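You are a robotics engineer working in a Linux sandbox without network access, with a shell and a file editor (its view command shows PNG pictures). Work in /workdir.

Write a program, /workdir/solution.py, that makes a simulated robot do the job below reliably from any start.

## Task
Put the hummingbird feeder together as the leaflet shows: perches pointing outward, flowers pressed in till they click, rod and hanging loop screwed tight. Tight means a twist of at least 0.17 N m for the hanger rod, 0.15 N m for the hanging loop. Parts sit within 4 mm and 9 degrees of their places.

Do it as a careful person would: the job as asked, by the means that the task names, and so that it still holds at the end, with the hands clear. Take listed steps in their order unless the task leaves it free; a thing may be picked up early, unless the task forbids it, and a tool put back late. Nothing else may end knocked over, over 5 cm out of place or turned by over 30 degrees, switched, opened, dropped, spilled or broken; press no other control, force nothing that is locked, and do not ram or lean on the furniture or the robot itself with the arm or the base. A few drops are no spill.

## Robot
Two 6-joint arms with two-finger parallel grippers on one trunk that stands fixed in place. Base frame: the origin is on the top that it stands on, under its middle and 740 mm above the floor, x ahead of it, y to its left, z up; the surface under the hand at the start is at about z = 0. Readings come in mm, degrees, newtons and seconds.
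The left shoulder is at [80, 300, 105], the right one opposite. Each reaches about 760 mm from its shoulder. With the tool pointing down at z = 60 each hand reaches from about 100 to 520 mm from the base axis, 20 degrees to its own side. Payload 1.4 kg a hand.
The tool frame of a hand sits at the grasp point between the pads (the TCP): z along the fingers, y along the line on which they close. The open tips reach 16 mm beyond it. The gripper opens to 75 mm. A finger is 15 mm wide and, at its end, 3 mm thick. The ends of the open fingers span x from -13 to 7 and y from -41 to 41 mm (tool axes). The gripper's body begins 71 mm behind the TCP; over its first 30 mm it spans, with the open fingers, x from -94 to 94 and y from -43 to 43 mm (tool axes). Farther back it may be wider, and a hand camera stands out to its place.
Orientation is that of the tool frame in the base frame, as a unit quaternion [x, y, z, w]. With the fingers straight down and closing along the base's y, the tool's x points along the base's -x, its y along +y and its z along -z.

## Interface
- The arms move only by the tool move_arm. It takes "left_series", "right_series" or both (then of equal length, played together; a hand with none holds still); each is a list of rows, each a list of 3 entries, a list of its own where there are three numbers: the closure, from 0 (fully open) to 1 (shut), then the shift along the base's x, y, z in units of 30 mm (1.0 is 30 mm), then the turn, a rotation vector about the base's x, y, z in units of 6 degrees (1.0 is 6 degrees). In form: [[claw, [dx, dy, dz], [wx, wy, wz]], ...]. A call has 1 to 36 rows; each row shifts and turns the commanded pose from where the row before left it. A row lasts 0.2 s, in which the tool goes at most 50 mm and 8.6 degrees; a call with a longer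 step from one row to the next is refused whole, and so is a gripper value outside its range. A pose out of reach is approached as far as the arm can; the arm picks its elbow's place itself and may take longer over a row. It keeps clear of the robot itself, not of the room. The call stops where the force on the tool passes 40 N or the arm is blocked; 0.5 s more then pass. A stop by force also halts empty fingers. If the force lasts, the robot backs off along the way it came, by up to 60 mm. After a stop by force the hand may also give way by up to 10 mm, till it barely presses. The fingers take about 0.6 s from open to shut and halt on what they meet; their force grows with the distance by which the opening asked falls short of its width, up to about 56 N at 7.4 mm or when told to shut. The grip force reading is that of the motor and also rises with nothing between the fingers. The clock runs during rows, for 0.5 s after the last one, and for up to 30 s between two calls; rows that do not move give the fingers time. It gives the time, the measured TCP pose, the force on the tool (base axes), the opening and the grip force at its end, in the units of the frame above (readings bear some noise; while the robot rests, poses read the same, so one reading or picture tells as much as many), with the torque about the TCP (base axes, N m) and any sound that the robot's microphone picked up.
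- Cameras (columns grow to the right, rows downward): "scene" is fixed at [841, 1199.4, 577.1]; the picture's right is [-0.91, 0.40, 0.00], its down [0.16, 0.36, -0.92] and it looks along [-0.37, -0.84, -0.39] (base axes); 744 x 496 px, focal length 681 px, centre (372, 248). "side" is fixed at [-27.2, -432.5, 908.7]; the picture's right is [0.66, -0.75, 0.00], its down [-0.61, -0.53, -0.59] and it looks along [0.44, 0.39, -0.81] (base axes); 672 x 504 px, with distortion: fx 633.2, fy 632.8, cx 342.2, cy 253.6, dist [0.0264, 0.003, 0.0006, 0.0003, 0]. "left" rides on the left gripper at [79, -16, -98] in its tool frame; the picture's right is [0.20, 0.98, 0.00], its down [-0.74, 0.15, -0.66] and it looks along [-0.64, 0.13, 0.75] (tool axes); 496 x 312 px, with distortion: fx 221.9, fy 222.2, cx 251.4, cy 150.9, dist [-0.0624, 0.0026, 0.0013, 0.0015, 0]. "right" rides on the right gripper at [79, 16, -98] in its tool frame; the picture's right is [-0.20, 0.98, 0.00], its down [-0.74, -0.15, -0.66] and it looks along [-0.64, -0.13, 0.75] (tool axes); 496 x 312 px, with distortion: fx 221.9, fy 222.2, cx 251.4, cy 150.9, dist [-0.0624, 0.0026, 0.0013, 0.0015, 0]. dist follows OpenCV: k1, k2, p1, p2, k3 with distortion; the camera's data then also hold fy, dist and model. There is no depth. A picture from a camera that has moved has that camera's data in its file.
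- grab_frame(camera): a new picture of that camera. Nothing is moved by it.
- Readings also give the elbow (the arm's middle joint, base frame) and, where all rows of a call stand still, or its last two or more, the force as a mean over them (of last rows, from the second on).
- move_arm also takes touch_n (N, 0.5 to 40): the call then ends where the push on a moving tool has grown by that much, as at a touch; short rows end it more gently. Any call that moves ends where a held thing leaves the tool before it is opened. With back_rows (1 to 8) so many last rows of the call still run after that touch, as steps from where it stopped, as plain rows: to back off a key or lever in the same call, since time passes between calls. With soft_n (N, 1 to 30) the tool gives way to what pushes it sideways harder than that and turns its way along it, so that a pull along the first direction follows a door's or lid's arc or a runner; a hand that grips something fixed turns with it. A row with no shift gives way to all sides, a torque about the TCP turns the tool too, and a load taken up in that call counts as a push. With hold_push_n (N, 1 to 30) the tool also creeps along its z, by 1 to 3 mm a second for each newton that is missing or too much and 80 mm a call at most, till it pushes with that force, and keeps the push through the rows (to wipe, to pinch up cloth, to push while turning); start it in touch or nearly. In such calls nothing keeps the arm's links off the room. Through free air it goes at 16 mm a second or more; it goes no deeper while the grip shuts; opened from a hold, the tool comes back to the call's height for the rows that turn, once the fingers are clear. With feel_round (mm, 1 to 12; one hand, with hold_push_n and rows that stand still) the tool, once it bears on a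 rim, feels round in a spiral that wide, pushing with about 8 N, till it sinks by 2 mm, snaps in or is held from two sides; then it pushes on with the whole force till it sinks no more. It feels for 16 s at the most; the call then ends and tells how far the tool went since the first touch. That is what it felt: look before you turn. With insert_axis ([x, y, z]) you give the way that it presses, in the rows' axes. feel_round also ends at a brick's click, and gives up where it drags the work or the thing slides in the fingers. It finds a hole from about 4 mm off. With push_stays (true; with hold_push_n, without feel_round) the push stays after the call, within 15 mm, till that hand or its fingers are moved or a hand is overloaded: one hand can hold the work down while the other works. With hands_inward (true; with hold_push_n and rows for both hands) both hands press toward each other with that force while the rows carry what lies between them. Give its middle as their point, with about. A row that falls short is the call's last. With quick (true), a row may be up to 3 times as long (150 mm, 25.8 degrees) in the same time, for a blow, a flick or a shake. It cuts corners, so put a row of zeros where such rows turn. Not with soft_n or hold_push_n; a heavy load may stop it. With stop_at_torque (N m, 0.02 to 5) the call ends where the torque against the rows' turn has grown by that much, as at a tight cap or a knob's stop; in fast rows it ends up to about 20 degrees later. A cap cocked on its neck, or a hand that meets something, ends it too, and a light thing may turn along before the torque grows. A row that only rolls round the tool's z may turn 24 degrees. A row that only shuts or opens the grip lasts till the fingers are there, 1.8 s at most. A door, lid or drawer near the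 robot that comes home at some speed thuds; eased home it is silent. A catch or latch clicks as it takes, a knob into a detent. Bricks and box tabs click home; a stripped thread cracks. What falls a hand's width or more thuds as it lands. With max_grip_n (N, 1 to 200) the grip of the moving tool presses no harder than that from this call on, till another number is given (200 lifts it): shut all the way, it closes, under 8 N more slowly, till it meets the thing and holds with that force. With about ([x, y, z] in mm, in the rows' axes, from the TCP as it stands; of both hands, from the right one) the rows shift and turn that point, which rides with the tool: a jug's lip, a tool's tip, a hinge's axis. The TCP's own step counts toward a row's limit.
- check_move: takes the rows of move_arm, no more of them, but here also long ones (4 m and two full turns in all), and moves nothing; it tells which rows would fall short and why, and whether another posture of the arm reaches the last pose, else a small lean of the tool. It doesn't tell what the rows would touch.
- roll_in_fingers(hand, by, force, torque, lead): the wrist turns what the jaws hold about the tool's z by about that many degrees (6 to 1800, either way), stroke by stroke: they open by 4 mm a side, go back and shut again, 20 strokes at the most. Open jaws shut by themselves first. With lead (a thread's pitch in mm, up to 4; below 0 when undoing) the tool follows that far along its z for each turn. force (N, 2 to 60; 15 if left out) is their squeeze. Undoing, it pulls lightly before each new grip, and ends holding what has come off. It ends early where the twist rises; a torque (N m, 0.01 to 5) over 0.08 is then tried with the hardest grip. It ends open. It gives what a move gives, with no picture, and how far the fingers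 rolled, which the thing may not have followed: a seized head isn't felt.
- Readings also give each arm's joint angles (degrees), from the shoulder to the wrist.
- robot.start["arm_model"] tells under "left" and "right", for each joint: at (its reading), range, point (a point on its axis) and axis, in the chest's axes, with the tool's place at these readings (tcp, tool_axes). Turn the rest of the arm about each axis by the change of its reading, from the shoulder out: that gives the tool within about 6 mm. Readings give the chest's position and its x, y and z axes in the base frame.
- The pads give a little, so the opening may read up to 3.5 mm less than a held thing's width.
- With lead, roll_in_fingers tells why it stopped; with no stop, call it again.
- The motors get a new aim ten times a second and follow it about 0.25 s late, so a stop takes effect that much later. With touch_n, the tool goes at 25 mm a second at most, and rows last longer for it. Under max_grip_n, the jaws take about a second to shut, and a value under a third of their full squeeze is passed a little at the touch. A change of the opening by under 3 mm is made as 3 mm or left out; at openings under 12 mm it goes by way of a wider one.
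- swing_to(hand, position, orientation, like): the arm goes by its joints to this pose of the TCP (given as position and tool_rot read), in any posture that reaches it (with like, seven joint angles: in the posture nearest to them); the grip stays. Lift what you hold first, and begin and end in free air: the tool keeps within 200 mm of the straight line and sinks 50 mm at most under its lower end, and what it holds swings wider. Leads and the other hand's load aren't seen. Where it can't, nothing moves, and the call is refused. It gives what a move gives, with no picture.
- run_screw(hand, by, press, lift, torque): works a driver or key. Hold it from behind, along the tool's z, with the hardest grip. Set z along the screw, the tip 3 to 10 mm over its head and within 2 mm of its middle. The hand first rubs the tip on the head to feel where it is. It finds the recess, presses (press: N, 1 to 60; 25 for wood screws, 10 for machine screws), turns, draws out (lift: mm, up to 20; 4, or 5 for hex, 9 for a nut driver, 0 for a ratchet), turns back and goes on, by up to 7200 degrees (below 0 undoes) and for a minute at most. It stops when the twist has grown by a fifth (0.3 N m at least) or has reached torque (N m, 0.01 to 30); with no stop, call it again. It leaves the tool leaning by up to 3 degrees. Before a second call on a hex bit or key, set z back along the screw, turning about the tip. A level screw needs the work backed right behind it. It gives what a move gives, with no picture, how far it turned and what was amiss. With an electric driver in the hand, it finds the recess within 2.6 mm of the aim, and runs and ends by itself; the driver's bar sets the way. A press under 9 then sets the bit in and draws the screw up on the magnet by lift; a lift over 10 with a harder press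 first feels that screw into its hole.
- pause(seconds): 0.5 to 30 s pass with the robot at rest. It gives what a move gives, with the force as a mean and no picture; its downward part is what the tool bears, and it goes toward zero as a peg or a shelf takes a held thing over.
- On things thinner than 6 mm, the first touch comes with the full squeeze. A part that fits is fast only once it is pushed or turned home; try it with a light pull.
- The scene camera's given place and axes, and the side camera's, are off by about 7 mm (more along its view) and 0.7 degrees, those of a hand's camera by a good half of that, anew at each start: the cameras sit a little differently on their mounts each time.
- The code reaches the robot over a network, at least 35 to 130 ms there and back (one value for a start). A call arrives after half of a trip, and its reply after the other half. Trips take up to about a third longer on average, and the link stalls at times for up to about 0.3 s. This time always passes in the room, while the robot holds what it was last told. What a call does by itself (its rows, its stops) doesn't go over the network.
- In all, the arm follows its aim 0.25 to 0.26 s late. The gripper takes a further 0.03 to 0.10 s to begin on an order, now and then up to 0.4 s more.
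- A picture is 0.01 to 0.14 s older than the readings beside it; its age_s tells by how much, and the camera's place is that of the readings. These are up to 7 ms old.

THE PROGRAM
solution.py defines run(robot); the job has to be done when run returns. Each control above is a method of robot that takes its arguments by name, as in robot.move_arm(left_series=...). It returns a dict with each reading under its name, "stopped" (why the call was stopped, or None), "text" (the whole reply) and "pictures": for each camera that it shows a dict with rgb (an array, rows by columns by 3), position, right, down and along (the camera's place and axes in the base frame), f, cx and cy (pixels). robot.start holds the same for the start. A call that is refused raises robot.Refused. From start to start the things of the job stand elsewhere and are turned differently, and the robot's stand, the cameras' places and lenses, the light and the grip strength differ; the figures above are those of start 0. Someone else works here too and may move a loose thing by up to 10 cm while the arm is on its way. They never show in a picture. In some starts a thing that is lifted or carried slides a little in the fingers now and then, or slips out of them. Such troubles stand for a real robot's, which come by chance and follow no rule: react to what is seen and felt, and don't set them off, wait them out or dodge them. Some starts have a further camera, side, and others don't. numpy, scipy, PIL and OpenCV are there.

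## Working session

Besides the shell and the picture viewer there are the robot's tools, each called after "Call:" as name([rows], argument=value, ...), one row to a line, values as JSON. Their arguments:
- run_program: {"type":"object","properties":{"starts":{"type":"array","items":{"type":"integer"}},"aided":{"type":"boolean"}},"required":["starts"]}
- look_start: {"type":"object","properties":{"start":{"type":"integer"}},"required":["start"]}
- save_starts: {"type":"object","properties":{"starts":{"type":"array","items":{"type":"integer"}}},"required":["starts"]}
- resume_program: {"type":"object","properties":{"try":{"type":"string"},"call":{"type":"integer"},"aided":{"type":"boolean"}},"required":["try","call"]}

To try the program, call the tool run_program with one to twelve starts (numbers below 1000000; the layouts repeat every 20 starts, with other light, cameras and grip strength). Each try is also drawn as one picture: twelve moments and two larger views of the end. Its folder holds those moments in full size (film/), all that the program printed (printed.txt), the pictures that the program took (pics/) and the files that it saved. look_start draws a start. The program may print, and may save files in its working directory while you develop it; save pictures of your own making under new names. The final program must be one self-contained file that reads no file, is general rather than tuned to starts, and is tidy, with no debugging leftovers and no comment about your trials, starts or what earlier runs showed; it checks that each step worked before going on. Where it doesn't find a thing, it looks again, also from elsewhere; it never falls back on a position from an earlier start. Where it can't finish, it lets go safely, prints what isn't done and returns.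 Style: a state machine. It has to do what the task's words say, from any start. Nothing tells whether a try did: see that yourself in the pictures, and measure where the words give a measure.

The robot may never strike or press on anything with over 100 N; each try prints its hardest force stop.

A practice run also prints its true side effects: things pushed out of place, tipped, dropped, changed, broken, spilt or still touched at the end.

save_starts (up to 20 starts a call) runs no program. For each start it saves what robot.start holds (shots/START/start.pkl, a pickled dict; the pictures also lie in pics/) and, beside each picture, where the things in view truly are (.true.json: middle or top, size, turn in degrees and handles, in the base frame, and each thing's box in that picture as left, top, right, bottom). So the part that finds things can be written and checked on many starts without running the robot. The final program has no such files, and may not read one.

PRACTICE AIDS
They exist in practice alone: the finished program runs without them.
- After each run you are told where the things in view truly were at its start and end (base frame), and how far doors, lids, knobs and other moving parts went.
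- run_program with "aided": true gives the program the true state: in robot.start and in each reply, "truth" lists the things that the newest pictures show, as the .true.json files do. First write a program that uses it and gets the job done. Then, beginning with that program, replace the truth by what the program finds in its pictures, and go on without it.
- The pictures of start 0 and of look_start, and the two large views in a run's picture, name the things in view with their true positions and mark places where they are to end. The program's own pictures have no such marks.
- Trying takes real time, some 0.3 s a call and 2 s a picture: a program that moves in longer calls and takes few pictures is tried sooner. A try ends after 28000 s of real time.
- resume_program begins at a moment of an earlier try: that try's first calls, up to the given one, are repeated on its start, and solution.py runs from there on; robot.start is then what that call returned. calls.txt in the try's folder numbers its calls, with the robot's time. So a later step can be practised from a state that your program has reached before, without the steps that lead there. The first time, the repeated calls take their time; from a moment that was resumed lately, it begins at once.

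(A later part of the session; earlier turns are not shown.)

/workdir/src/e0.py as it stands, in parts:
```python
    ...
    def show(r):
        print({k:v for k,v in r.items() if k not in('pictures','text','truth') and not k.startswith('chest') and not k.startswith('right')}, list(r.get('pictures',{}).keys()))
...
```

Call:
run_program(starts=[0,1,3,4,5,7], aided=true)

```text
start 0: the program ran to its end; ended at 1774 s after 831 calls; force stops 0; side effects: none; picture: runs/044_start0/film.png
truly, at the start (base frame, mm): feeder basin middle [428.0, 37.0, 34.0], turned -9.0 degrees; feeder cover middle [224.0, -247.0, 10.0], turned -66.0 degrees; bird perch middle [593.0, 464.0, 6.0], turned 56.0 degrees; bird perch middle [498.0, 214.0, 6.0], turned 81.0 degrees; bird perch middle [168.0, 180.0, 6.0], turned 112.0 degrees; bird perch middle [178.0, 259.0, 6.0], turned 154.0 degrees; ant moat middle [504.0, -377.0, 16.0], turned 89.0 degrees; feeding flower middle [265.0, 126.0, 11.0], turned -150.0 degrees; feeding flower middle [234.0, 53.0, 11.0], turned -84.0 degrees; feeding flower middle [502.0, 318.0, 11.0], turned -155.0 degrees; feeding flower middle [275.0, 313.0, 11.0], turned -56.0 degrees; hanger rod middle [470.0, -210.0, 66.0], turned -90.0 degrees; hanging loop middle [510.0, -124.0, 8.0], turned 135.0 degrees; leaflet middle [672.0, 12.0, 133.0], turned -92.0 degrees
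truly, at the end (base frame, mm): feeder basin middle [236.0, -54.0, 34.0], turned -58.0 degrees; feeder cover middle [236.0, -55.0, 44.0], turned -58.0 degrees; bird perch middle [151.0, -107.0, 24.0], turned -148.0 degrees; bird perch middle [289.0, -140.0, 24.0], turned -58.0 degrees; bird perch middle [322.0, -2.0, 24.0], turned 32.0 degrees; bird perch middle [183.0, 31.0, 24.0], turned 122.0 degrees; ant moat middle [237.0, -54.0, 139.0], turned 174.0 degrees; feeding flower middle [210.0, -12.0, 40.0], turned -157.0 degrees; feeding flower middle [194.0, -81.0, 40.0], turned -86.0 degrees; feeding flower middle [278.0, -29.0, 40.0], turned -173.0 degrees; feeding flower middle [262.0, -97.0, 40.0], turned -29.0 degrees; hanger rod middle [236.0, -54.0, 107.0], turned -95.0 degrees; hanging loop middle [236.0, -54.0, 174.0], turned 70.0 degrees
perch 1 is on
perch 2 is on
grasp: the perch is not as it was seen
perch 3 is on
perch 4 is on
cover 1 is on
flower 1 is on
flower 2 is on
flower 3 is on
flower 4 is on
rod 1 is on
tighten: the rod is not tight yet
rod is tight, at about 0.50 N m
moat 1 is on
loop 1 is on
loop is tight, at about 0.36 N m
the feeder is together

start 1: the program ran to its end; ended at 1692 s after 773 calls; force stops 0; side effects: none; picture: runs/044_start1/film.png
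truly, at the start (base frame, mm): feeder basin middle [325.0, -72.0, 34.0], turned 67.0 degrees; feeder cover middle [203.0, -449.0, 10.0], turned -150.0 degrees; bird perch middle [228.0, 289.0, 6.0], turned -80.0 degrees; bird perch middle [274.0, 398.0, 6.0], turned 45.0 degrees; bird perch middle [522.0, 197.0, 6.0], turned 1.0 degrees; bird perch middle [163.0, 100.0, 6.0], turned -171.0 degrees; ant moat middle [451.0, -491.0, 10.0], turned 80.0 degrees; feeding flower middle [529.0, 104.0, 11.0], turned 122.0 degrees; feeding flower middle [305.0, 122.0, 10.0], turned 5.0 degrees; feeding flower middle [528.0, -77.0, 11.0], turned -158.0 degrees; feeding flower middle [433.0, 323.0, 10.0], turned 93.0 degrees; hanger rod middle [470.0, -310.0, 66.0], turned -90.0 degrees; hanging loop middle [235.0, -253.0, 8.0], turned -92.0 degrees; leaflet middle [666.0, -94.0, 133.0], turned -92.0 degrees
truly, at the end (base frame, mm): feeder basin middle [252.0, -34.0, 34.0], turned 92.0 degrees; feeder cover middle [252.0, -35.0, 44.0], turned -88.0 degrees; bird perch middle [353.0, -31.0, 24.0], turned 2.0 degrees; bird perch middle [152.0, -38.0, 24.0], turned -178.0 degrees; bird perch middle [249.0, 66.0, 24.0], turned 92.0 degrees; bird perch middle [256.0, -135.0, 24.0], turned -88.0 degrees; ant moat middle [252.0, -35.0, 139.0], turned 153.0 degrees; feeding flower middle [302.0, -33.0, 40.0], turned 115.0 degrees; feeding flower middle [250.0, 15.0, 40.0], turned 64.0 degrees; feeding flower middle [254.0, -85.0, 40.0], turned -158.0 degrees; feeding flower middle [202.0, -36.0, 40.0], turned 10.0 degrees; hanger rod middle [252.0, -34.0, 107.0], turned -83.0 degrees; hanging loop middle [252.0, -34.0, 174.0], turned 91.0 degrees
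perch 1 is on
perch 2 is on
perch 3 is on
perch 4 is on
cover 1 is on
flower 1 is on
flower 2 is on
flower 3 is on
flower 4 is on
rod 1 is on
tighten: the rod is not tight yet
tighten: the rod is not tight yet
tighten: the rod is not tight yet
rod is tight, at about 0.50 N m
moat 1 is on
loop 1 is on
loop is tight, at about 0.36 N m
the feeder is together

start 3: the program ran to its end; ended at 1203 s after 495 calls; force stops 0; side effects: none; picture: runs/044_start3/film.png
truly, at the start (base frame, mm): feeder basin middle [417.0, -127.0, 34.0], turned 173.0 degrees; feeder cover middle [297.0, -401.0, 10.0], turned 176.0 degrees; bird perch middle [156.0, 252.0, 6.0], turned -139.0 degrees; bird perch middle [172.0, 192.0, 6.0], turned 65.0 degrees; bird perch middle [333.0, 72.0, 14.0], turned -18.0 degrees; bird perch middle [224.0, -67.0, 6.0], turned 135.0 degrees; ant moat middle [529.0, -478.0, 10.0], turned 34.0 degrees; feeding flower middle [475.0, 303.0, 11.0], turned -72.0 degrees; feeding flower middle [465.0, 161.0, 11.0], turned 39.0 degrees; feeding flower middle [463.0, 59.0, 11.0], turned 14.0 degrees; feeding flower middle [217.0, 37.0, 11.0], turned -5.0 degrees; hanger rod middle [470.0, -310.0, 66.0], turned -90.0 degrees; hanging loop middle [248.0, -168.0, 8.0], turned -12.0 degrees; leaflet middle [669.0, -3.0, 133.0], turned -94.0 degrees
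truly, at the end (base frame, mm): feeder basin middle [340.0, -40.0, 34.0], turned 129.0 degrees; feeder cover middle [297.0, -401.0, 10.0], turned 176.0 degrees; bird perch middle [262.0, -103.0, 24.0], turned -141.0 degrees; bird perch middle [403.0, -119.0, 24.0], turned -52.0 degrees; bird perch middle [333.0, 72.0, 14.0], turned -18.0 degrees; bird perch middle [278.0, 38.0, 24.0], turned 129.0 degrees; ant moat middle [529.0, -478.0, 10.0], turned 34.0 degrees; feeding flower middle [475.0, 303.0, 11.0], turned -72.0 degrees; feeding flower middle [465.0, 161.0, 11.0], turned 39.0 degrees; feeding flower middle [463.0, 59.0, 11.0], turned 14.0 degrees; feeding flower middle [217.0, 37.0, 11.0], turned -5.0 degrees; hanger rod middle [470.0, -310.0, 66.0], turned -90.0 degrees; hanging loop middle [248.0, -168.0, 8.0], turned -12.0 degrees
grasp: the right arm was stopped: stopped in row 9 (right hand): the held thing left the tool; the commanded pose is now the measured one
perch 1 is on
perch 2 is on
perch 3 is on
approach: the perch is not as it was seen
approach: the perch is not as it was seen
approach: the perch is not as it was seen
approach: the perch is not as it was seen
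approach: the perch is not as it was seen
approach: the perch is not as it was seen
approach: the perch is not as it was seen
approach: the perch is not as it was seen
not done: perch, cover, flower, rod, moat, loop

start 4: the program ran to its end; ended at 2329 s after 1025 calls; force stops 0; side effects: hb loop on the floor; picture: runs/044_start4/film.png
truly, at the start (base frame, mm): feeder basin middle [324.0, -87.0, 34.0], turned 7.0 degrees; feeder cover middle [202.0, -304.0, 10.0], turned 90.0 degrees; bird perch middle [503.0, 67.0, 6.0], turned -151.0 degrees; bird perch middle [264.0, 358.0, 6.0], turned 180.0 degrees; bird perch middle [490.0, -7.0, 6.0], turned 98.0 degrees; bird perch middle [299.0, 132.0, 6.0], turned -35.0 degrees; ant moat middle [505.0, -196.0, 10.0], turned -24.0 degrees; feeding flower middle [525.0, 198.0, 11.0], turned 73.0 degrees; feeding flower middle [482.0, 150.0, 10.0], turned 69.0 degrees; feeding flower middle [503.0, 277.0, 11.0], turned 158.0 degrees; feeding flower middle [503.0, -122.0, 11.0], turned 173.0 degrees; hanger rod middle [470.0, -310.0, 66.0], turned -90.0 degrees; hanging loop middle [535.0, -457.0, 8.0], turned -141.0 degrees; leaflet middle [655.0, -160.0, 133.0], turned -91.0 degrees
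truly, at the end (base frame, mm): feeder basin middle [248.0, -19.0, 34.0], turned 5.0 degrees; feeder cover middle [248.0, -19.0, 44.0], turned 96.0 degrees; bird perch middle [348.0, -10.0, 24.0], turned 5.0 degrees; bird perch middle [239.0, 81.0, 24.0], turned 95.0 degrees; bird perch middle [258.0, -119.0, 24.0], turned -85.0 degrees; ant moat middle [248.0, -18.0, 139.0], turned 20.0 degrees; feeding flower middle [243.0, 31.0, 40.0], turned 63.0 degrees; feeding flower middle [199.0, -24.0, 40.0], turned -52.0 degrees; feeding flower middle [298.0, -14.0, 40.0], turned -138.0 degrees; feeding flower middle [254.0, -69.0, 40.0], turned 167.0 degrees; hanger rod middle [248.0, -19.0, 107.0], turned -70.0 degrees; hanging loop middle [841.0, -1086.0, -733.0], turned 59.0 degrees
perch 1 is on
perch 2 is on
push_home: the perch did not go home
perch 3 is on
perch 4 is on
cover 1 is on
approach: the flower is not as it was seen
flower 1 is on
flower 2 is on
flower 3 is on
enter: the feeder is not where it was
enter: the flower is not seen well in the fingers
line_up: the flower is not seen well in the fingers
flower 4 is on
rod 1 is on
rod is tight, at about 0.29 N m
moat 1 is on
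check_part: the loop does not sit in its place
not done: loop

start 5: the program ran to its end; ended at 2744 s after 1260 calls; force stops 1, the hardest at 155 N; side effects: hb perch1 on the floor; picture: runs/044_start5/film.png
truly, at the start (base frame, mm): feeder basin middle [413.0, 41.0, 34.0], turned -87.0 degrees; feeder cover middle [196.0, -75.0, 10.0], turned 156.0 degrees; bird perch middle [173.0, 216.0, 6.0], turned -86.0 degrees; bird perch middle [487.0, 278.0, 6.0], turned 153.0 degrees; bird perch middle [255.0, 100.0, 6.0], turned 28.0 degrees; bird perch middle [304.0, 228.0, 15.0], turned 17.0 degrees; ant moat middle [429.0, -136.0, 10.0], turned -144.0 degrees; feeding flower middle [231.0, 169.0, 11.0], turned 93.0 degrees; feeding flower middle [434.0, 438.0, 11.0], turned 146.0 degrees; feeding flower middle [278.0, 337.0, 11.0], turned 141.0 degrees; feeding flower middle [275.0, 401.0, 11.0], turned 22.0 degrees; hanger rod middle [470.0, -210.0, 66.0], turned -90.0 degrees; hanging loop middle [402.0, -362.0, 8.0], turned 140.0 degrees; leaflet middle [668.0, 95.0, 133.0], turned -95.0 degrees
truly, at the end (base frame, mm): feeder basin middle [321.0, 90.0, 34.0], turned -160.0 degrees; feeder cover middle [320.0, 90.0, 44.0], turned 110.0 degrees; bird perch middle [43.0, 166.0, 14.0], turned -11.0 degrees; bird perch middle [569.0, 593.0, -728.0], turned -130.0 degrees; bird perch middle [323.0, -149.0, 15.0], turned -104.0 degrees; bird perch middle [148.0, -24.0, 6.0], turned -60.0 degrees; ant moat middle [321.0, 90.0, 139.0], turned -121.0 degrees; feeding flower middle [273.0, 73.0, 40.0], turned 33.0 degrees; feeding flower middle [337.0, 43.0, 40.0], turned 59.0 degrees; feeding flower middle [303.0, 137.0, 40.0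], turned 73.0 degrees; feeding flower middle [367.0, 107.0, 40.0], turned -40.0 degrees; hanger rod middle [321.0, 90.0, 107.0], turned -141.0 degrees; hanging loop middle [321.0, 90.0, 174.0], turned 57.0 degrees
perch 1 is on
perch 2 is on
perch 3 is on
approach: the perch is not as it was seen
perch 4 is on
cover 1 is on
flower 1 is on
flower 2 is on
flower 3 is on
flower 4 is on
rod 1 is on
tighten: the right arm was stopped: stopped in row 3 (right hand): the force on the tool passed its limit at 155 N (the readings are from after the stop); the commanded pose is now the measured one
take_thread: the feeder is not where it was
tighten: the rod is not tight yet
tighten: the rod is not tight yet
rod is tight, at about 0.50 N m
moat 1 is on
loop 1 is on
loop is tight, at about 0.36 N m
inspect: the perch does not sit in its place
not done: perch

start 7: the program ran to its end; ended at 1642 s after 602 calls; force stops 0; side effects: none; picture: runs/044_start7/film.png
truly, at the start (base frame, mm): feeder basin middle [229.0, 106.0, 34.0], turned -77.0 degrees; feeder cover middle [242.0, -192.0, 10.0], turned -103.0 degrees; bird perch middle [197.0, 482.0, 6.0], turned -45.0 degrees; bird perch middle [305.0, 435.0, 14.0], turned 36.0 degrees; bird perch middle [199.0, 349.0, 6.0], turned -47.0 degrees; bird perch middle [532.0, 353.0, 6.0], turned 47.0 degrees; ant moat middle [519.0, -274.0, 10.0], turned 115.0 degrees; feeding flower middle [513.0, 491.0, 11.0], turned -102.0 degrees; feeding flower middle [363.0, 538.0, 11.0], turned 62.0 degrees; feeding flower middle [385.0, 159.0, 11.0], turned 6.0 degrees; feeding flower middle [496.0, 239.0, 11.0], turned 144.0 degrees; hanger rod middle [470.0, -110.0, 66.0], turned -90.0 degrees; hanging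 loop middle [425.0, -279.0, 8.0], turned 1.0 degrees; leaflet middle [644.0, 66.0, 133.0], turned -90.0 degrees
truly, at the end (base frame, mm): feeder basin middle [245.0, 25.0, 34.0], turned -47.0 degrees; feeder cover middle [242.0, -192.0, 10.0], turned -103.0 degrees; bird perch middle [312.0, -49.0, 24.0], turned -47.0 degrees; bird perch middle [305.0, 435.0, 14.0], turned 36.0 degrees; bird perch middle [171.0, -43.0, 24.0], turned -137.0 degrees; bird perch middle [318.0, 93.0, 24.0], turned 42.0 degrees; ant moat middle [519.0, -274.0, 10.0], turned 115.0 degrees; feeding flower middle [513.0, 491.0, 11.0], turned -102.0 degrees; feeding flower middle [363.0, 538.0, 11.0], turned 62.0 degrees; feeding flower middle [385.0, 159.0, 11.0], turned 6.0 degrees; feeding flower middle [496.0, 239.0, 11.0], turned 144.0 degrees; hanger rod middle [470.0, -110.0, 66.0], turned -90.0 degrees; hanging loop middle [425.0, -279.0, 8.0], turned 1.0 degrees
perch 1 is on
perch 2 is on
perch 3 is on
approach: the perch is not as it was seen
approach: the perch is not as it was seen
approach: the perch is not as it was seen
not done: perch, cover, flower, rod, moat, loop
```

```bash
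cd /workdir && python tmp/brief.py 044_start0 044_start1 044_start3 044_start4 044_start5 044_start7
```

```text
== 044_start0

73 basin l lay w14 c5.3 t14/14:
95 perch l mount w13.3 c2.8 t15/22: Lhh[9.9] p3=3.4~2.8
127 perch r lay w13.3 c4.4 t21/22: S
151 perch l mount w13.3 c2.0 t21/14: Lhh[11.7] p3=2.0
182 perch l lay w13.3 c5.6 t36/37: !!(the perch is not as it was seen @186) R S
199 perch l lay w13.3 c5.5 t37/37: S
221 perch r mount w13.3 c2.0 t29/7: Lh[8.6] p3=1.6
246 perch l lay w13.3 c7.8 t30/29: S
269 perch l mount w13.3 c2.2 t37/0: Lh[10.5] p3=0.5
293 cover r mount w33.5 c1.0 t7/7: Lhhh[19.8]hhh[11.4] p3=2.0
337 flower l mount w30 c1.3 t7/7: Lhh[2.3] p3=1.2 p9=0.6 <snap> p16=0.4
370 flower r mount w30 c1.3 t7/7: Lh[4.2] p3=1.8 p9=1.8 <snap> p16=1.2
396 flower l mount w30 c1.5 t14/15: Lh[4.6] p3=1.6 p9=1.3 <snap> p16=0.4
420 flower l lay w8 c39.8 t37/51: S
445 flower r mount w30 c8.0 t41/52:
448 flower r lay w30 c7.5 t23/45: S
471 flower r mount w30 c2.3 t12/30: Lh[3.7] p3=3.9 p9=3.8 p16=3.9~1.1h P10 <snap> P16
508 rod r mount w5.5 c1.7 t22/22: Lh[1.3] p3=1.6 Tsss| 182:-0.01 176:0.06 147:0.00 !!(the rod is not tight yet @555) R Tsssssssssssssssssssss| 182:-0.01 177:0.03| {rod-basin 334 loop-rod 219 basin -58}
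685 moat r mount w49.4 c1.6 t16/29: LWhhh[25.8] p3=-0.1
720 loop r lay w19.7 c10.8 t13/13: S
744 loop r mount w19.7 c5.0 t27/74: LWh[1.8] p3=0.1 Tsssssss| 108:-0.01 103:0.04| {rod-basin 323 loop-rod 165 basin -58} I end call 831 t 1774 cpu 70 wall 2000 mem 486
== 044_start1

73 basin r lay w14 c3.4 t14/14:
96 perch l mount w13.3 c1.9 t14/22: Lh[11.2] p3=3.5~2.7
121 perch l mount w13.3 c2.2 t15/22: Lhhh[11.1] p3=2.6
152 perch l mount w13.3 c3.3 t15/22: Lhh[11.2] p3=5.0~4.2~4.0
187 perch l lay w13.3 c4.6 t14/14: S
210 perch r mount w13.3 c1.9 t21/15: Lhh[14.8]~8.6 p3=1.0
242 cover r mount w33.5 c1.0 t7/6: Lh[8.7] p3=2.8
264 flower l mount w30 c1.8 t23/22: Lh[4.8] p3=4.0 p9=3.9 p16=3.9~2.7h P10 <snap> P16
299 flower l mount w30 c1.8 t22/22: Lhh[1.9] p3=2.3 <snap> p9=1.4
331 flower r mount w30 c1.9 t22/22: Lh[6.0] p3=1.7 <snap> p9=0.6
355 flower l mount w30 c2.2 t11/30: Lhhh[11.0]h[5.3] p3=2.9 <snap> p9=2.1
397 rod r mount w5.5 c1.7 t22/22: Lh[0.4] p3=0.8 Tssssssssss| 181:0.02 177:0.03 147:0.08 !!(the rod is not tight yet @476) R Tssss| 181:-0.03 177:0.03 147:0.06 !!(the rod is not tight yet @511) R Tsssssssssssssss| 180:-0.03 176:0.02 147:0.23 !!(the rod is not tight yet @601) R T 140:0.01 134:0.02| {rod-basin 195 loop-rod 341 basin 92}
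626 moat r mount w49.4 c1.6 t22/22: L LWh[26.3] p3=-1.0
658 loop r lay w19.7 c10.4 t10/7: S
681 loop r mount w19.7 c5.1 t27/75: LWhh[3.3] p3=0.6 Tsssssss| 121:-0.03 115:0.02| {rod-basin 185 loop-rod 174 basin 92} I end call 773 t 1692 cpu 53 wall 1998 mem 486
== 044_start3

69 basin r lay w14 c9.8 t14/14: !!(the right arm was stopped: stopped in row 9 (right hand): the held thing left the tool; th @74) R FF
92 basin r lay w14 c9.8 t14/14:
113 perch r mount w13.3 c2.0 t13/22: Lh[12.1] p3=3.8~3.1~3.0
137 perch l mount w13.3 c2.4 t7/30: Lhhh[17.6]hh[9.6] p3=2.2
181 perch l lay w13.3 c4.7 t7/7: S
203 perch r mount w13.3 c2.1 t36/0: Lh[16.4]h[10.6] p3=0.6
230 perch r lay w5.7 c14.6 t28/63: !!(the perch is not as it was seen @230) R S
245 perch r lay w5.7 c14.6 t28/63: !!(the perch is not as it was seen @245) R S
262 perch r lay w5.7 c14.6 t28/63: !!(the perch is not as it was seen @262) R S
279 perch r lay w5.7 c14.6 t28/63: !!(the perch is not as it was seen @279) R S
296 perch r lay w5.7 c14.6 t28/63: !!(the perch is not as it was seen @296) R S
313 perch r lay w5.7 c14.6 t28/63: !!(the perch is not as it was seen @313) R S S S S S
376 perch r lay w5.7 c14.6 t28/63: !!(the perch is not as it was seen @376) R S S
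399 perch r lay w5.7 c14.6 t28/63: !!(the perch is not as it was seen @399) R S S S S S S R end call 495 t 1202 cpu 99 wall 939 mem 484
== 044_start4
 S
79 basin r lay w14 c3.0 t14/14:
100 perch l mount w13.3 c2.1 t37/0: Lh[10.1] p3=3.1~2.2
131 perch l mount w13.3 c2.2 t37/0: Lhh[9.5] p3=0.3
165 perch l mount w13.3 c2.5 t6/30: Lhh[10.9] p3=5.1~4.5~4.7 !!(the perch did not go home @188) R Lh[8.8] p3=5.1~4.3~4.5
213 perch l mount w13.3 c4.0 t14/22: Lhh[10.9] p3=2.3
252 cover r mount w33.5 c1.0 t7/7: Lh[20.7]h[13.3] p3=1.5
283 flower l mount w30 c1.4 t14/14: !!(the flower is not as it was seen @283) R S
298 flower l mount w30 c1.5 t14/14: Lh[3.7] p3=0.4 p9=0.2 <snap> p16=-0.6
325 flower r mount w30 c1.8 t22/22: Lh[4.6] p3=1.0 p9=0.7 <snap> p16=0.5
352 flower l mount w30 c1.8 t26/14: Lhh[3.3] p3=2.7 p9=3.0 p16=3.7~2.3h P10 <snap> P16
399 flower l mount w30 c3.5 t11/52: Lh !!(the feeder is not where it was @412) R FF Lh !!(the flower is not seen well in the fingers @434) R S
456 flower l mount w30 c2.8 t4/44: L !!(the flower is not seen well in the fingers @467) R S
485 flower r mount w30 c1.2 t7/7: Lh[3.4] p3=1.9 p9=2.0 <snap> p16=1.8
514 rod r mount w5.5 c1.7 t22/22: Lhh[7.3]hh[1.9] p3=1.8 Tssssssssssssssssssssssssssssssss| 177:-0.05 172:0.02 143:0.35 {rod-basin 285 loop-rod 289 basin 5}
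739 moat r mount w49.4 c1.5 t22/22: LWh[24.9] p3=-0.0
767 loop r mount w19.7 c4.8 t41/60: LWh[2.1] p3=3.0~3.5~3.9 !!(the loop does not sit in its place @803) R S S S S S S S S S <thud, thud> <thud> S S S S S S R end call 1025 t 2329 cpu 167 wall 2554 mem 646
== 044_start5

71 basin l lay w14 c7.5 t14/14:
92 perch l mount w13.3 c2.1 t15/22: Lhh[15.8]hhh[9.4] p3=3.2~2.0
132 perch l mount w13.3 c2.2 t38/0: Lh[10.0] p3=1.8
153 perch r mount w13.3 c2.2 t37/0: Lhh[9.6] p3=0.9
179 perch l lay w13.3 c39.0 t0/51: !!(the perch is not as it was seen @179) R S
193 perch l lay w13.3 c42.1 t14/44: S
216 perch l lay w13.3 c37.3 t0/60: S
239 perch r lay w5.7 c16.6 t48/46: S
261 perch r mount w13.3 c1.9 t15/23: Lhh[10.2] p3=3.2~1.9
289 cover l mount w33.5 c1.1 t14/14: Lh[11.8] p3=1.4
314 flower l mount w30 c1.3 t7/7: Lh[5.4] p3=1.1 p9=0.8 <snap> p16=-0.1
338 flower l mount w30 c1.3 t7/7: Lh[3.9] p3=1.1 p9=0.4 <snap> p16=0.0
362 flower l mount w30 c1.5 t15/14: Lh[2.7] p3=3.1 p9=1.4 <snap> p16=0.2
387 flower l mount w30 c1.5 t14/14: Lh[2.7] p3=2.9 p9=1.7 <snap> p16=1.1
412 rod r mount w5.5 c1.8 t22/22: Lhh[5.5]~5.3h[2.4] p3=0.1 Tsssssssss| T 135:0.04 130:0.01 <thud, thud>| !!(the right arm was stopped: stopped in row 3 (right hand): the force on the tool passed its @507) R <thud> T !!(the feeder is not where it was @516) R FF T 45:0.00 39:0.02 9:0.10 !!(the rod is not tight yet @536) R Tssssssss| -84:-0.01 -89:0.04 -119:0.05 !!(the rod is not tight yet @592) R Tsssssssssssssss| -83:-0.03 -89:0.01| {rod-basin 40 loop-rod 255 basin -155}
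692 moat r mount w49.4 c1.9 t29/30: LWhh[32.0]h[32.4]hhh[32.7]hhh[32.8] LWhhh[25.7] p3=-0.1
807 loop r lay w19.7 c10.2 t4/9: S
831 loop r mount w19.7 c4.8 t28/74: LWh[9.0]hh[4.8]~0.2 p3=0.8 Tsssssss| 122:-0.01 117:0.04| {rod-basin 19 loop-rod 198 basin -160} I !!(the perch does not sit in its place @929) R S S
958 perch l lay w13.3 c34.1 t22/61: S
984 perch r lay w13.3 c20.8 t7/7: S
1006 perch r lay w13.3 c20.7 t7/7: S
1028 perch r lay w13.3 c38.9 t0/61: S
1050 perch l lay w13.3 c21.0 t15/14: S
1078 perch l lay w13.3 c20.8 t7/7: S
1104 perch l lay w13.3 c20.8 t7/7: S
1131 perch l lay w13.3 c20.8 t8/7: S
1157 perch l lay w13.3 c20.8 t8/7: S
1184 perch l lay w13.3 c20.8 t7/7: S
1211 perch l lay w13.3 c20.8 t7/7: S
1237 perch l lay w13.3 c20.8 t7/7: R end call 1260 t 2744 cpu 102 wall 2773 mem 485
== 044_start7
 S S S S S S S S S S
202 basin l lay w14 c2.7 t7/7:
224 perch l mount w13.3 c1.9 t20/14: Lhh[9.8] p3=2.3
259 perch l mount w13.3 c2.3 t14/22: Lh[10.5] p3=4.2~3.4~3.5
284 perch l lay w13.3 c4.5 t14/14: S S
313 perch l mount w13.3 c1.9 t21/15: Lhhh[10.7] p3=1.3
353 perch l lay w5.7 c14.8 t50/43: !!(the perch is not as it was seen @353) R S
367 perch l lay w5.7 c14.8 t51/43: !!(the perch is not as it was seen @367) R S S S S S S S S S
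498 perch l lay w5.7 c14.7 t50/43: !!(the perch is not as it was seen @498) R S S S S S S S R end call 602 t 1642 cpu 225 wall 1345 mem 630
```

```bash
cd /workdir && grep -n "call 4[6-9][0-9] \|call 5[0-2][0-9] " runs/044_start5/log.txt | head -20; awk '/^screw call 48/,/^take_thread call 51/' runs/044_start5/log.txt | cut -c1-220 | head -80; sed -n 495,515p runs/044_start5/calls.txt | cut -c1-260
```

```text
522:screw call 462 t 967
529:screw call 467 t 977
536:screw call 472 t 986
543:screw call 477 t 996
550:screw call 482 t 1006
557:screw call 487 t 1015
564:screw call 492 t 1025
571:screw call 497 t 1035
578:take_thread call 502 t 1043
583:tighten call 507 t 1062
589:recover call 510 t 1066
594:take_thread call 516 t 1075
599:recover call 519 t 1078
602:find_feeder_again call 523 t 1084
screw call 482 t 1006
   grip 0 -> 23.1 g 37.3
   swing to -75 at -74 F [2.4 0.8 0.6] Mz 0.05 z 72.5
   grip 40 -> 39.9 g 0.0
   swing to -30 at -30 F [-3.2 -2.9 -0.9] Mz -0.05 z 72.2
    fit asm v[487] s 0.74 seen 2365 d [ 0.2 -0.3  0.  -0.1  0.   0.2]
  truth [338.0, 19.0, 113.0] 42.0 0 mine [336.8  19.  113.2] rod-basin 144 loop-rod 98 basin -102
screw call 487 t 1015
   grip 0 -> 22.8 g 36.9
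   swing to -75 at -74 F [2.6 0.8 0.4] Mz 0.10 z 72.0
   grip 40 -> 39.9 g 0.0
   swing to -30 at -30 F [-3.1 -2.4 -0.9] Mz -0.03 z 72.8
    fit asm v[492] s 0.72 seen 2421 d [0.3 0.4 0.2 0.  0.1 0.4]
  truth [338.0, 19.0, 112.0] -1.0 0 mine [337.1  19.4 113.3] rod-basin 101 loop-rod 141 basin -102
screw call 492 t 1025
   grip 0 -> 22.8 g 37.1
   swing to -75 at -74 F [2.  0.3 0.6] Mz 0.09 z 72.5
   grip 40 -> 39.9 g 0.1
   swing to -30 at -30 F [-3.2 -2.5 -0.8] Mz -0.05 z 73.5
    fit asm v[497] s 0.65 seen 2280 d [-0.3  0.  -0.4  0.   0.   0.2]
  truth [338.0, 19.0, 112.0] -42.0 0 mine [336.8  19.4 112.8] rod-basin 60 loop-rod 182 basin -102
screw call 497 t 1035
   grip 0 -> 23.1 g 33.6
  STOP stopped in row 4 (right hand): the torque grew by the amount asked; the commanded pose is now the measured one
   grip 40 -> 40.3 g 0.1
    fit asm v[501] s 0.54 seen 2082 d [ 1.3 -1.7 -0.3  0.4  0.3  0.7]
    fit asm v[501] s 0.55 seen 2174 d [ 1.3 -1.8 -0.   1.3  1.2  0.3]
  truth [338.0, 19.0, 112.0] -51.0 0 mine [338.2  17.5 107.5] rod-basin 51 loop-rod 191 basin -102
take_thread call 502 t 1043
   grip 40 -> 40.3 g 0.0
    fit asm v[506] s 0.59 seen 2055 d [-0.8  0.6  0.3 -0.5 -0.4 -0.7]
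    fit asm v[506] s 0.62 seen 2190 d [-0.5  0.4 -0.7 -0.8 -0.5 -0.4]
   line err [2.9 0.1 0.9] F [4.1 1.5 0.4] 
tighten call 507 t 1062
   swing to 135 at 135 F [-2.7 -2.3 -1.2] Mz 0.04 z 70.9
   swing to 129 at 130 F [ 3.2  1.1 -0.3] Mz 0.01 z 71.8
  heard thud, thud
  STOP stopped in row 3 (right hand): the force on the tool passed its limit at 155 N (the readings are from after the stop); the commanded pose is
  TROUBLE the right arm was stopped: stopped in row 3 (right hand): the force on the tool passed its limit at 155 N (the readings are from after the stop); the commanded pose is now the measured one
recover call 510 t 1066
  heard thud
   press 0 F [-1.   0.5  0.1] 
   press 0 F [-2.5 -1.1 -0.2] 
   grip 12 -> 11.9 g 0.0
take_thread call 516 t 1075
495 1032.2 s move_arm
496 1034.6 s move_arm
497 1034.7 s grab_frame
498 1037.1 s move_arm
499 1038.6 s move_arm
500 1040.0 s move_arm
501 1040.1 s grab_frame
502 1043.2 s move_arm
503 1044.5 s move_arm
504 1052.6 s move_arm
505 1059.2 s move_arm
506 1059.3 s grab_frame
507 1062.1 s move_arm
508 1062.9 s move_arm
509 1064.1 s move_arm
510 1066.0 s move_arm
511 1067.6 s move_arm
512 1068.5 s swing_to
513 1070.1 s move_arm
514 1071.5 s move_arm
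515 1074.5 s move_arm
```

View /workdir/runs/044_start5/film.png

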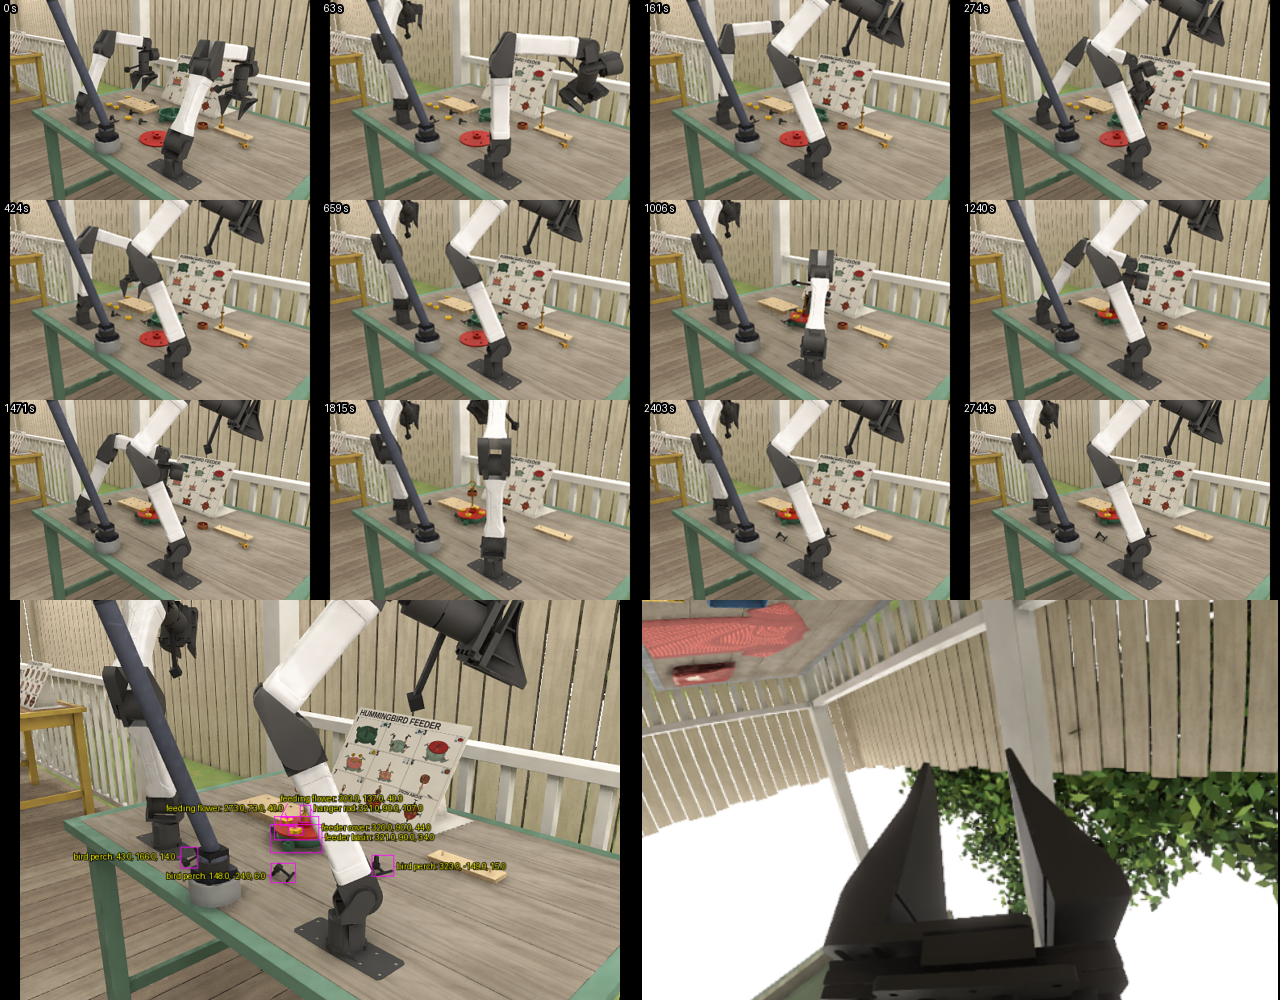

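```bash
cd /workdir && ls runs/044_start5/pics | head -5; ls runs/044_start5/pics | wc -l; ls runs/044_start5/; sed -n 578,640p runs/044_start5/log.txt | cut -c1-200; python - <<'E'
import pickle
V=pickle.load(open('runs/044_start5/vrec.pkl','rb'))
for i,v in enumerate(V):
    if 480<v['n']<540: print(i,v['n'],v['state'])
E
cat tmp/replay.py
```

```text
000_left.json
000_left.png
000_right.json
000_right.png
000_scene.json
686
calls.txt
film
film.png
log.txt
m0.png
m1.png
m2.png
m3.png
m4.png
m5.png
m6.png
pics
printed.txt
solution.py
st
tiles.pkl
vrec.pkl
take_thread call 502 t 1043
   grip 40 -> 40.3 g 0.0
    fit asm v[506] s 0.59 seen 2055 d [-0.8  0.6  0.3 -0.5 -0.4 -0.7]
    fit asm v[506] s 0.62 seen 2190 d [-0.5  0.4 -0.7 -0.8 -0.5 -0.4]
   line err [2.9 0.1 0.9] F [4.1 1.5 0.4] 
tighten call 507 t 1062
   swing to 135 at 135 F [-2.7 -2.3 -1.2] Mz 0.04 z 70.9
   swing to 129 at 130 F [ 3.2  1.1 -0.3] Mz 0.01 z 71.8
  heard thud, thud
  STOP stopped in row 3 (right hand): the force on the tool passed its limit at 155 N (the readings are from after the stop); the commanded pose is
  TROUBLE the right arm was stopped: stopped in row 3 (right hand): the force on the tool passed its limit at 155 N (the readings are from after the stop); the commanded pose is now the measured one
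recover call 510 t 1066
  heard thud
   press 0 F [-1.   0.5  0.1] 
   press 0 F [-2.5 -1.1 -0.2] 
   grip 12 -> 11.9 g 0.0
take_thread call 516 t 1075
   grip 40 -> 39.9 g 0.0
    fit asm v[519] s 0.02 seen 1925 d [-3.8  1.1 -1.6  0.6 -0.3 -0.1]
    fit asm v[519] s 0.06 seen 2192 d [-1.1  5.4  0.1  0.2  0.8 -1. ]
  TROUBLE the feeder is not where it was
recover call 519 t 1078
   press 0 F [-0.  -0.1 -1.5] 
   press 0 F [-2.8 -1.  -1.1] 
find_feeder_again call 523 t 1084
    fit asm v[529] s 0.62 seen 1388 d [ 0.6 -0.4  0.3  0.6  1.9 -6.3]
    fit asm v[529] s 0.29 seen 1353 d [ 1.  -2.8  1.5  2.2  2.6 -3.8]
    fit asm v[529] s 0.31 seen 1421 d [  0.9  -2.8   1.2   2.    2.7 -10.3]
    fit asm v[529] s 0.33 seen 1468 d [ 0.6 -1.4  1.1  1.5  2.   4.1]
    fit asm v[529] s 0.30 seen 1384 d [ 0.6 -1.1  1.2  1.4  2.1  2.8]
    fit asm v[529] s 0.53 seen 1280 d [ 0.7 -0.4  1.1  1.1  1.7  8.2]
    fit asm v[531] s 0.65 seen 1577 d [ 0.7  1.  -0.1 -0.8  2.5 -5.3]
    fit asm v[531] s 0.64 seen 1581 d [  0.7   1.   -0.1  -0.7   2.5 -20.2]
    fit asm v[531] s 0.31 seen 1654 d [  1.    1.5  -0.6  -1.1   2.6 -10.4]
    fit asm v[531] s 0.32 seen 1511 d [ 0.8  1.5 -0.5 -1.3  2.6 15.6]
    fit asm v[531] s 0.34 seen 1429 d [ 0.4  1.1 -0.9 -0.6  2.2 -0.6]
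    fit asm v[531] s 0.54 seen 1653 d [ 0.6  1.2 -0.1 -1.   2.3  9.3]
    fit asm v[527] s 0.59 seen 1492 d [-0.2 -2.2 -3.4  0.1  3.1 -6.6]
    fit asm v[527] s 0.65 seen 1483 d [  0.7  -2.4  -5.5   0.2   2.5 -21.3]
    fit asm v[527] s 0.29 seen 1672 d [-0.4 -2.  -2.   0.2  3.3 -8.8]
    fit asm v[527] s 0.33 seen 1526 d [ 0.  -2.2 -2.3  0.1  3.2 10.7]
    fit asm v[527] s 0.53 seen 1512 d [-0.5 -2.  -1.5  0.1  3.1 19.8]
    fit asm v[527] s 0.62 seen 1417 d [ 1.1 -2.5 -6.6 -0.5  2.2  8.5]
    fit asm v[529, 531, 527] s 0.58 seen 4316 d [ 0.7  0.5 -0.  -0.2 -0.2  0.1]
    fit asm v[529, 531, 527] s 0.58 seen 4399 d [ 0.6 -1.   0.9 -0.3  0.   0.1]
take_thread call 531 t 1106
   grip 40 -> 40.3 g 0.2
    fit asm v[535] s 0.54 seen 1869 d [-0.3  1.5  0.2  0.5  0.4  0.5]
    fit asm v[535] s 0.55 seen 1848 d [ 0.7  0.6 -0.8  0.2  0.5  0. ]
   line err [-0.8 -1.8  0.1] F [ 0.6 -3.2  0. ] 
tighten call 536 t 1123
   swing to 45 at 45 F [ 1.3 -3.  -0.7] Mz 0.00 z 68.6
   swing to 39 at 39 F [ 0.5 -2.6  0.3] Mz 0.02 z 70.4
   grip 0 -> 23.1 g 55.4
   press 10 F [0.5 0.8 8. ] 
   swing to 9 at 9 F [-0.6 -0.9 10.8] Mz 0.10 z 69.2
   press 0 F [-1.2  0.6  0.4] 
   grip 40 -> 40.3 g 0.0
  TROUBLE the rod is not tight yet
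recover call 544 t 1137
   press 0 F [ 0.2 -0.3 -0.2] 
   press 0 F [-0.7 -1.2  0.6] 
take_thread call 548 t 1142
134 482 screw
135 487 screw
136 492 screw
137 497 screw
138 501 screw
139 506 take_thread
140 519 take_thread
141 527 find_feeder_again
142 529 find_feeder_again
143 531 find_feeder_again
144 535 take_thread
# offline: rebuild logged views
from h import *
from PIL import Image
def view_of(run,n,job):
    rec=[r for r in pickle.load(open(f'/workdir/runs/{run}/vrec.pkl','rb')) if r['n']==n][0]
    arm=[a for a in job.arms if a.side==rec['side']][0];mate=job.world.other(arm)
    P=sorted([x for x in glob.glob(f'/workdir/runs/{run}/pics/*.png') if int(os.path.basename(x).split('_')[0])>0],key=lambda x:int(os.path.basename(x).split('_')[0]))
    G=[int(l.split()[0]) for l in open(f'/workdir/runs/{run}/calls.txt') if 'grab_frame' in l][-len(P):];f=P[G.index(n)];assert arm.name in f
    pic=json.load(open(f[:-4]+'.json'));pic['rgb']=np.array(Image.open(f).convert('RGB'))
    v=View(pic);v.arm,v.bent,v.opening,v.mate,v.white=arm,rec['bent'],rec['opening'],rec['mate'],rec['white']
    for a,b in ((arm,rec['bent']),(mate,rec['mate'])):
        for _ in range(3): a.read=a.read+b-a.bent
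    arm.width=rec['opening'];v.n=n
    return job.world.frame(v)
def views_in(run,a,b): return [r['n'] for r in pickle.load(open(f'/workdir/runs/{run}/vrec.pkl','rb')) if a<=r['n']<=b]
def job_of(run,name): return load_job(Mock(int(run.split('start')[1])%20),f'/workdir/runs/{run}/st/{name}.pkl')
```

```bash
cd /workdir && cat > tmp/show.py <<'E'
# show.py RUN a b [out] [zoom]: the raw hand pictures of calls a..b
import sys,glob,os,pickle,cv2,numpy as np
run,a,b=sys.argv[1],int(sys.argv[2]),int(sys.argv[3]);out=sys.argv[4] if len(sys.argv)>4 else 'tmp/o.png';z=float(sys.argv[5]) if len(sys.argv)>5 else 1
P=sorted([x for x in glob.glob(f'/workdir/runs/{run}/pics/*.png') if int(os.path.basename(x).split('_')[0])>0],key=lambda x:int(os.path.basename(x).split('_')[0]))
G=[int(l.split()[0]) for l in open(f'/workdir/runs/{run}/calls.txt') if 'grab_frame' in l][-len(P):]
L=[]
for n,f in zip(G,P):
    if a<=n<=b:
        im=cv2.resize(cv2.imread(f),(int(496*z),int(312*z)),interpolation=cv2.INTER_CUBIC);cv2.putText(im,'%d %s'%(n,f.split('_')[-1][:-4]),(4,14),0,.5,(0,0,255),1);L.append(im)
c=min(len(L),max(1,int(3/z)))
while len(L)%c: L.append(0*L[0])
cv2.imwrite(out,np.vstack([np.hstack(L[i:i+c]) for i in range(0,len(L),c)]));print(len(L))
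E
python tmp/show.py 044_start5 490 532
```

```text
9
```

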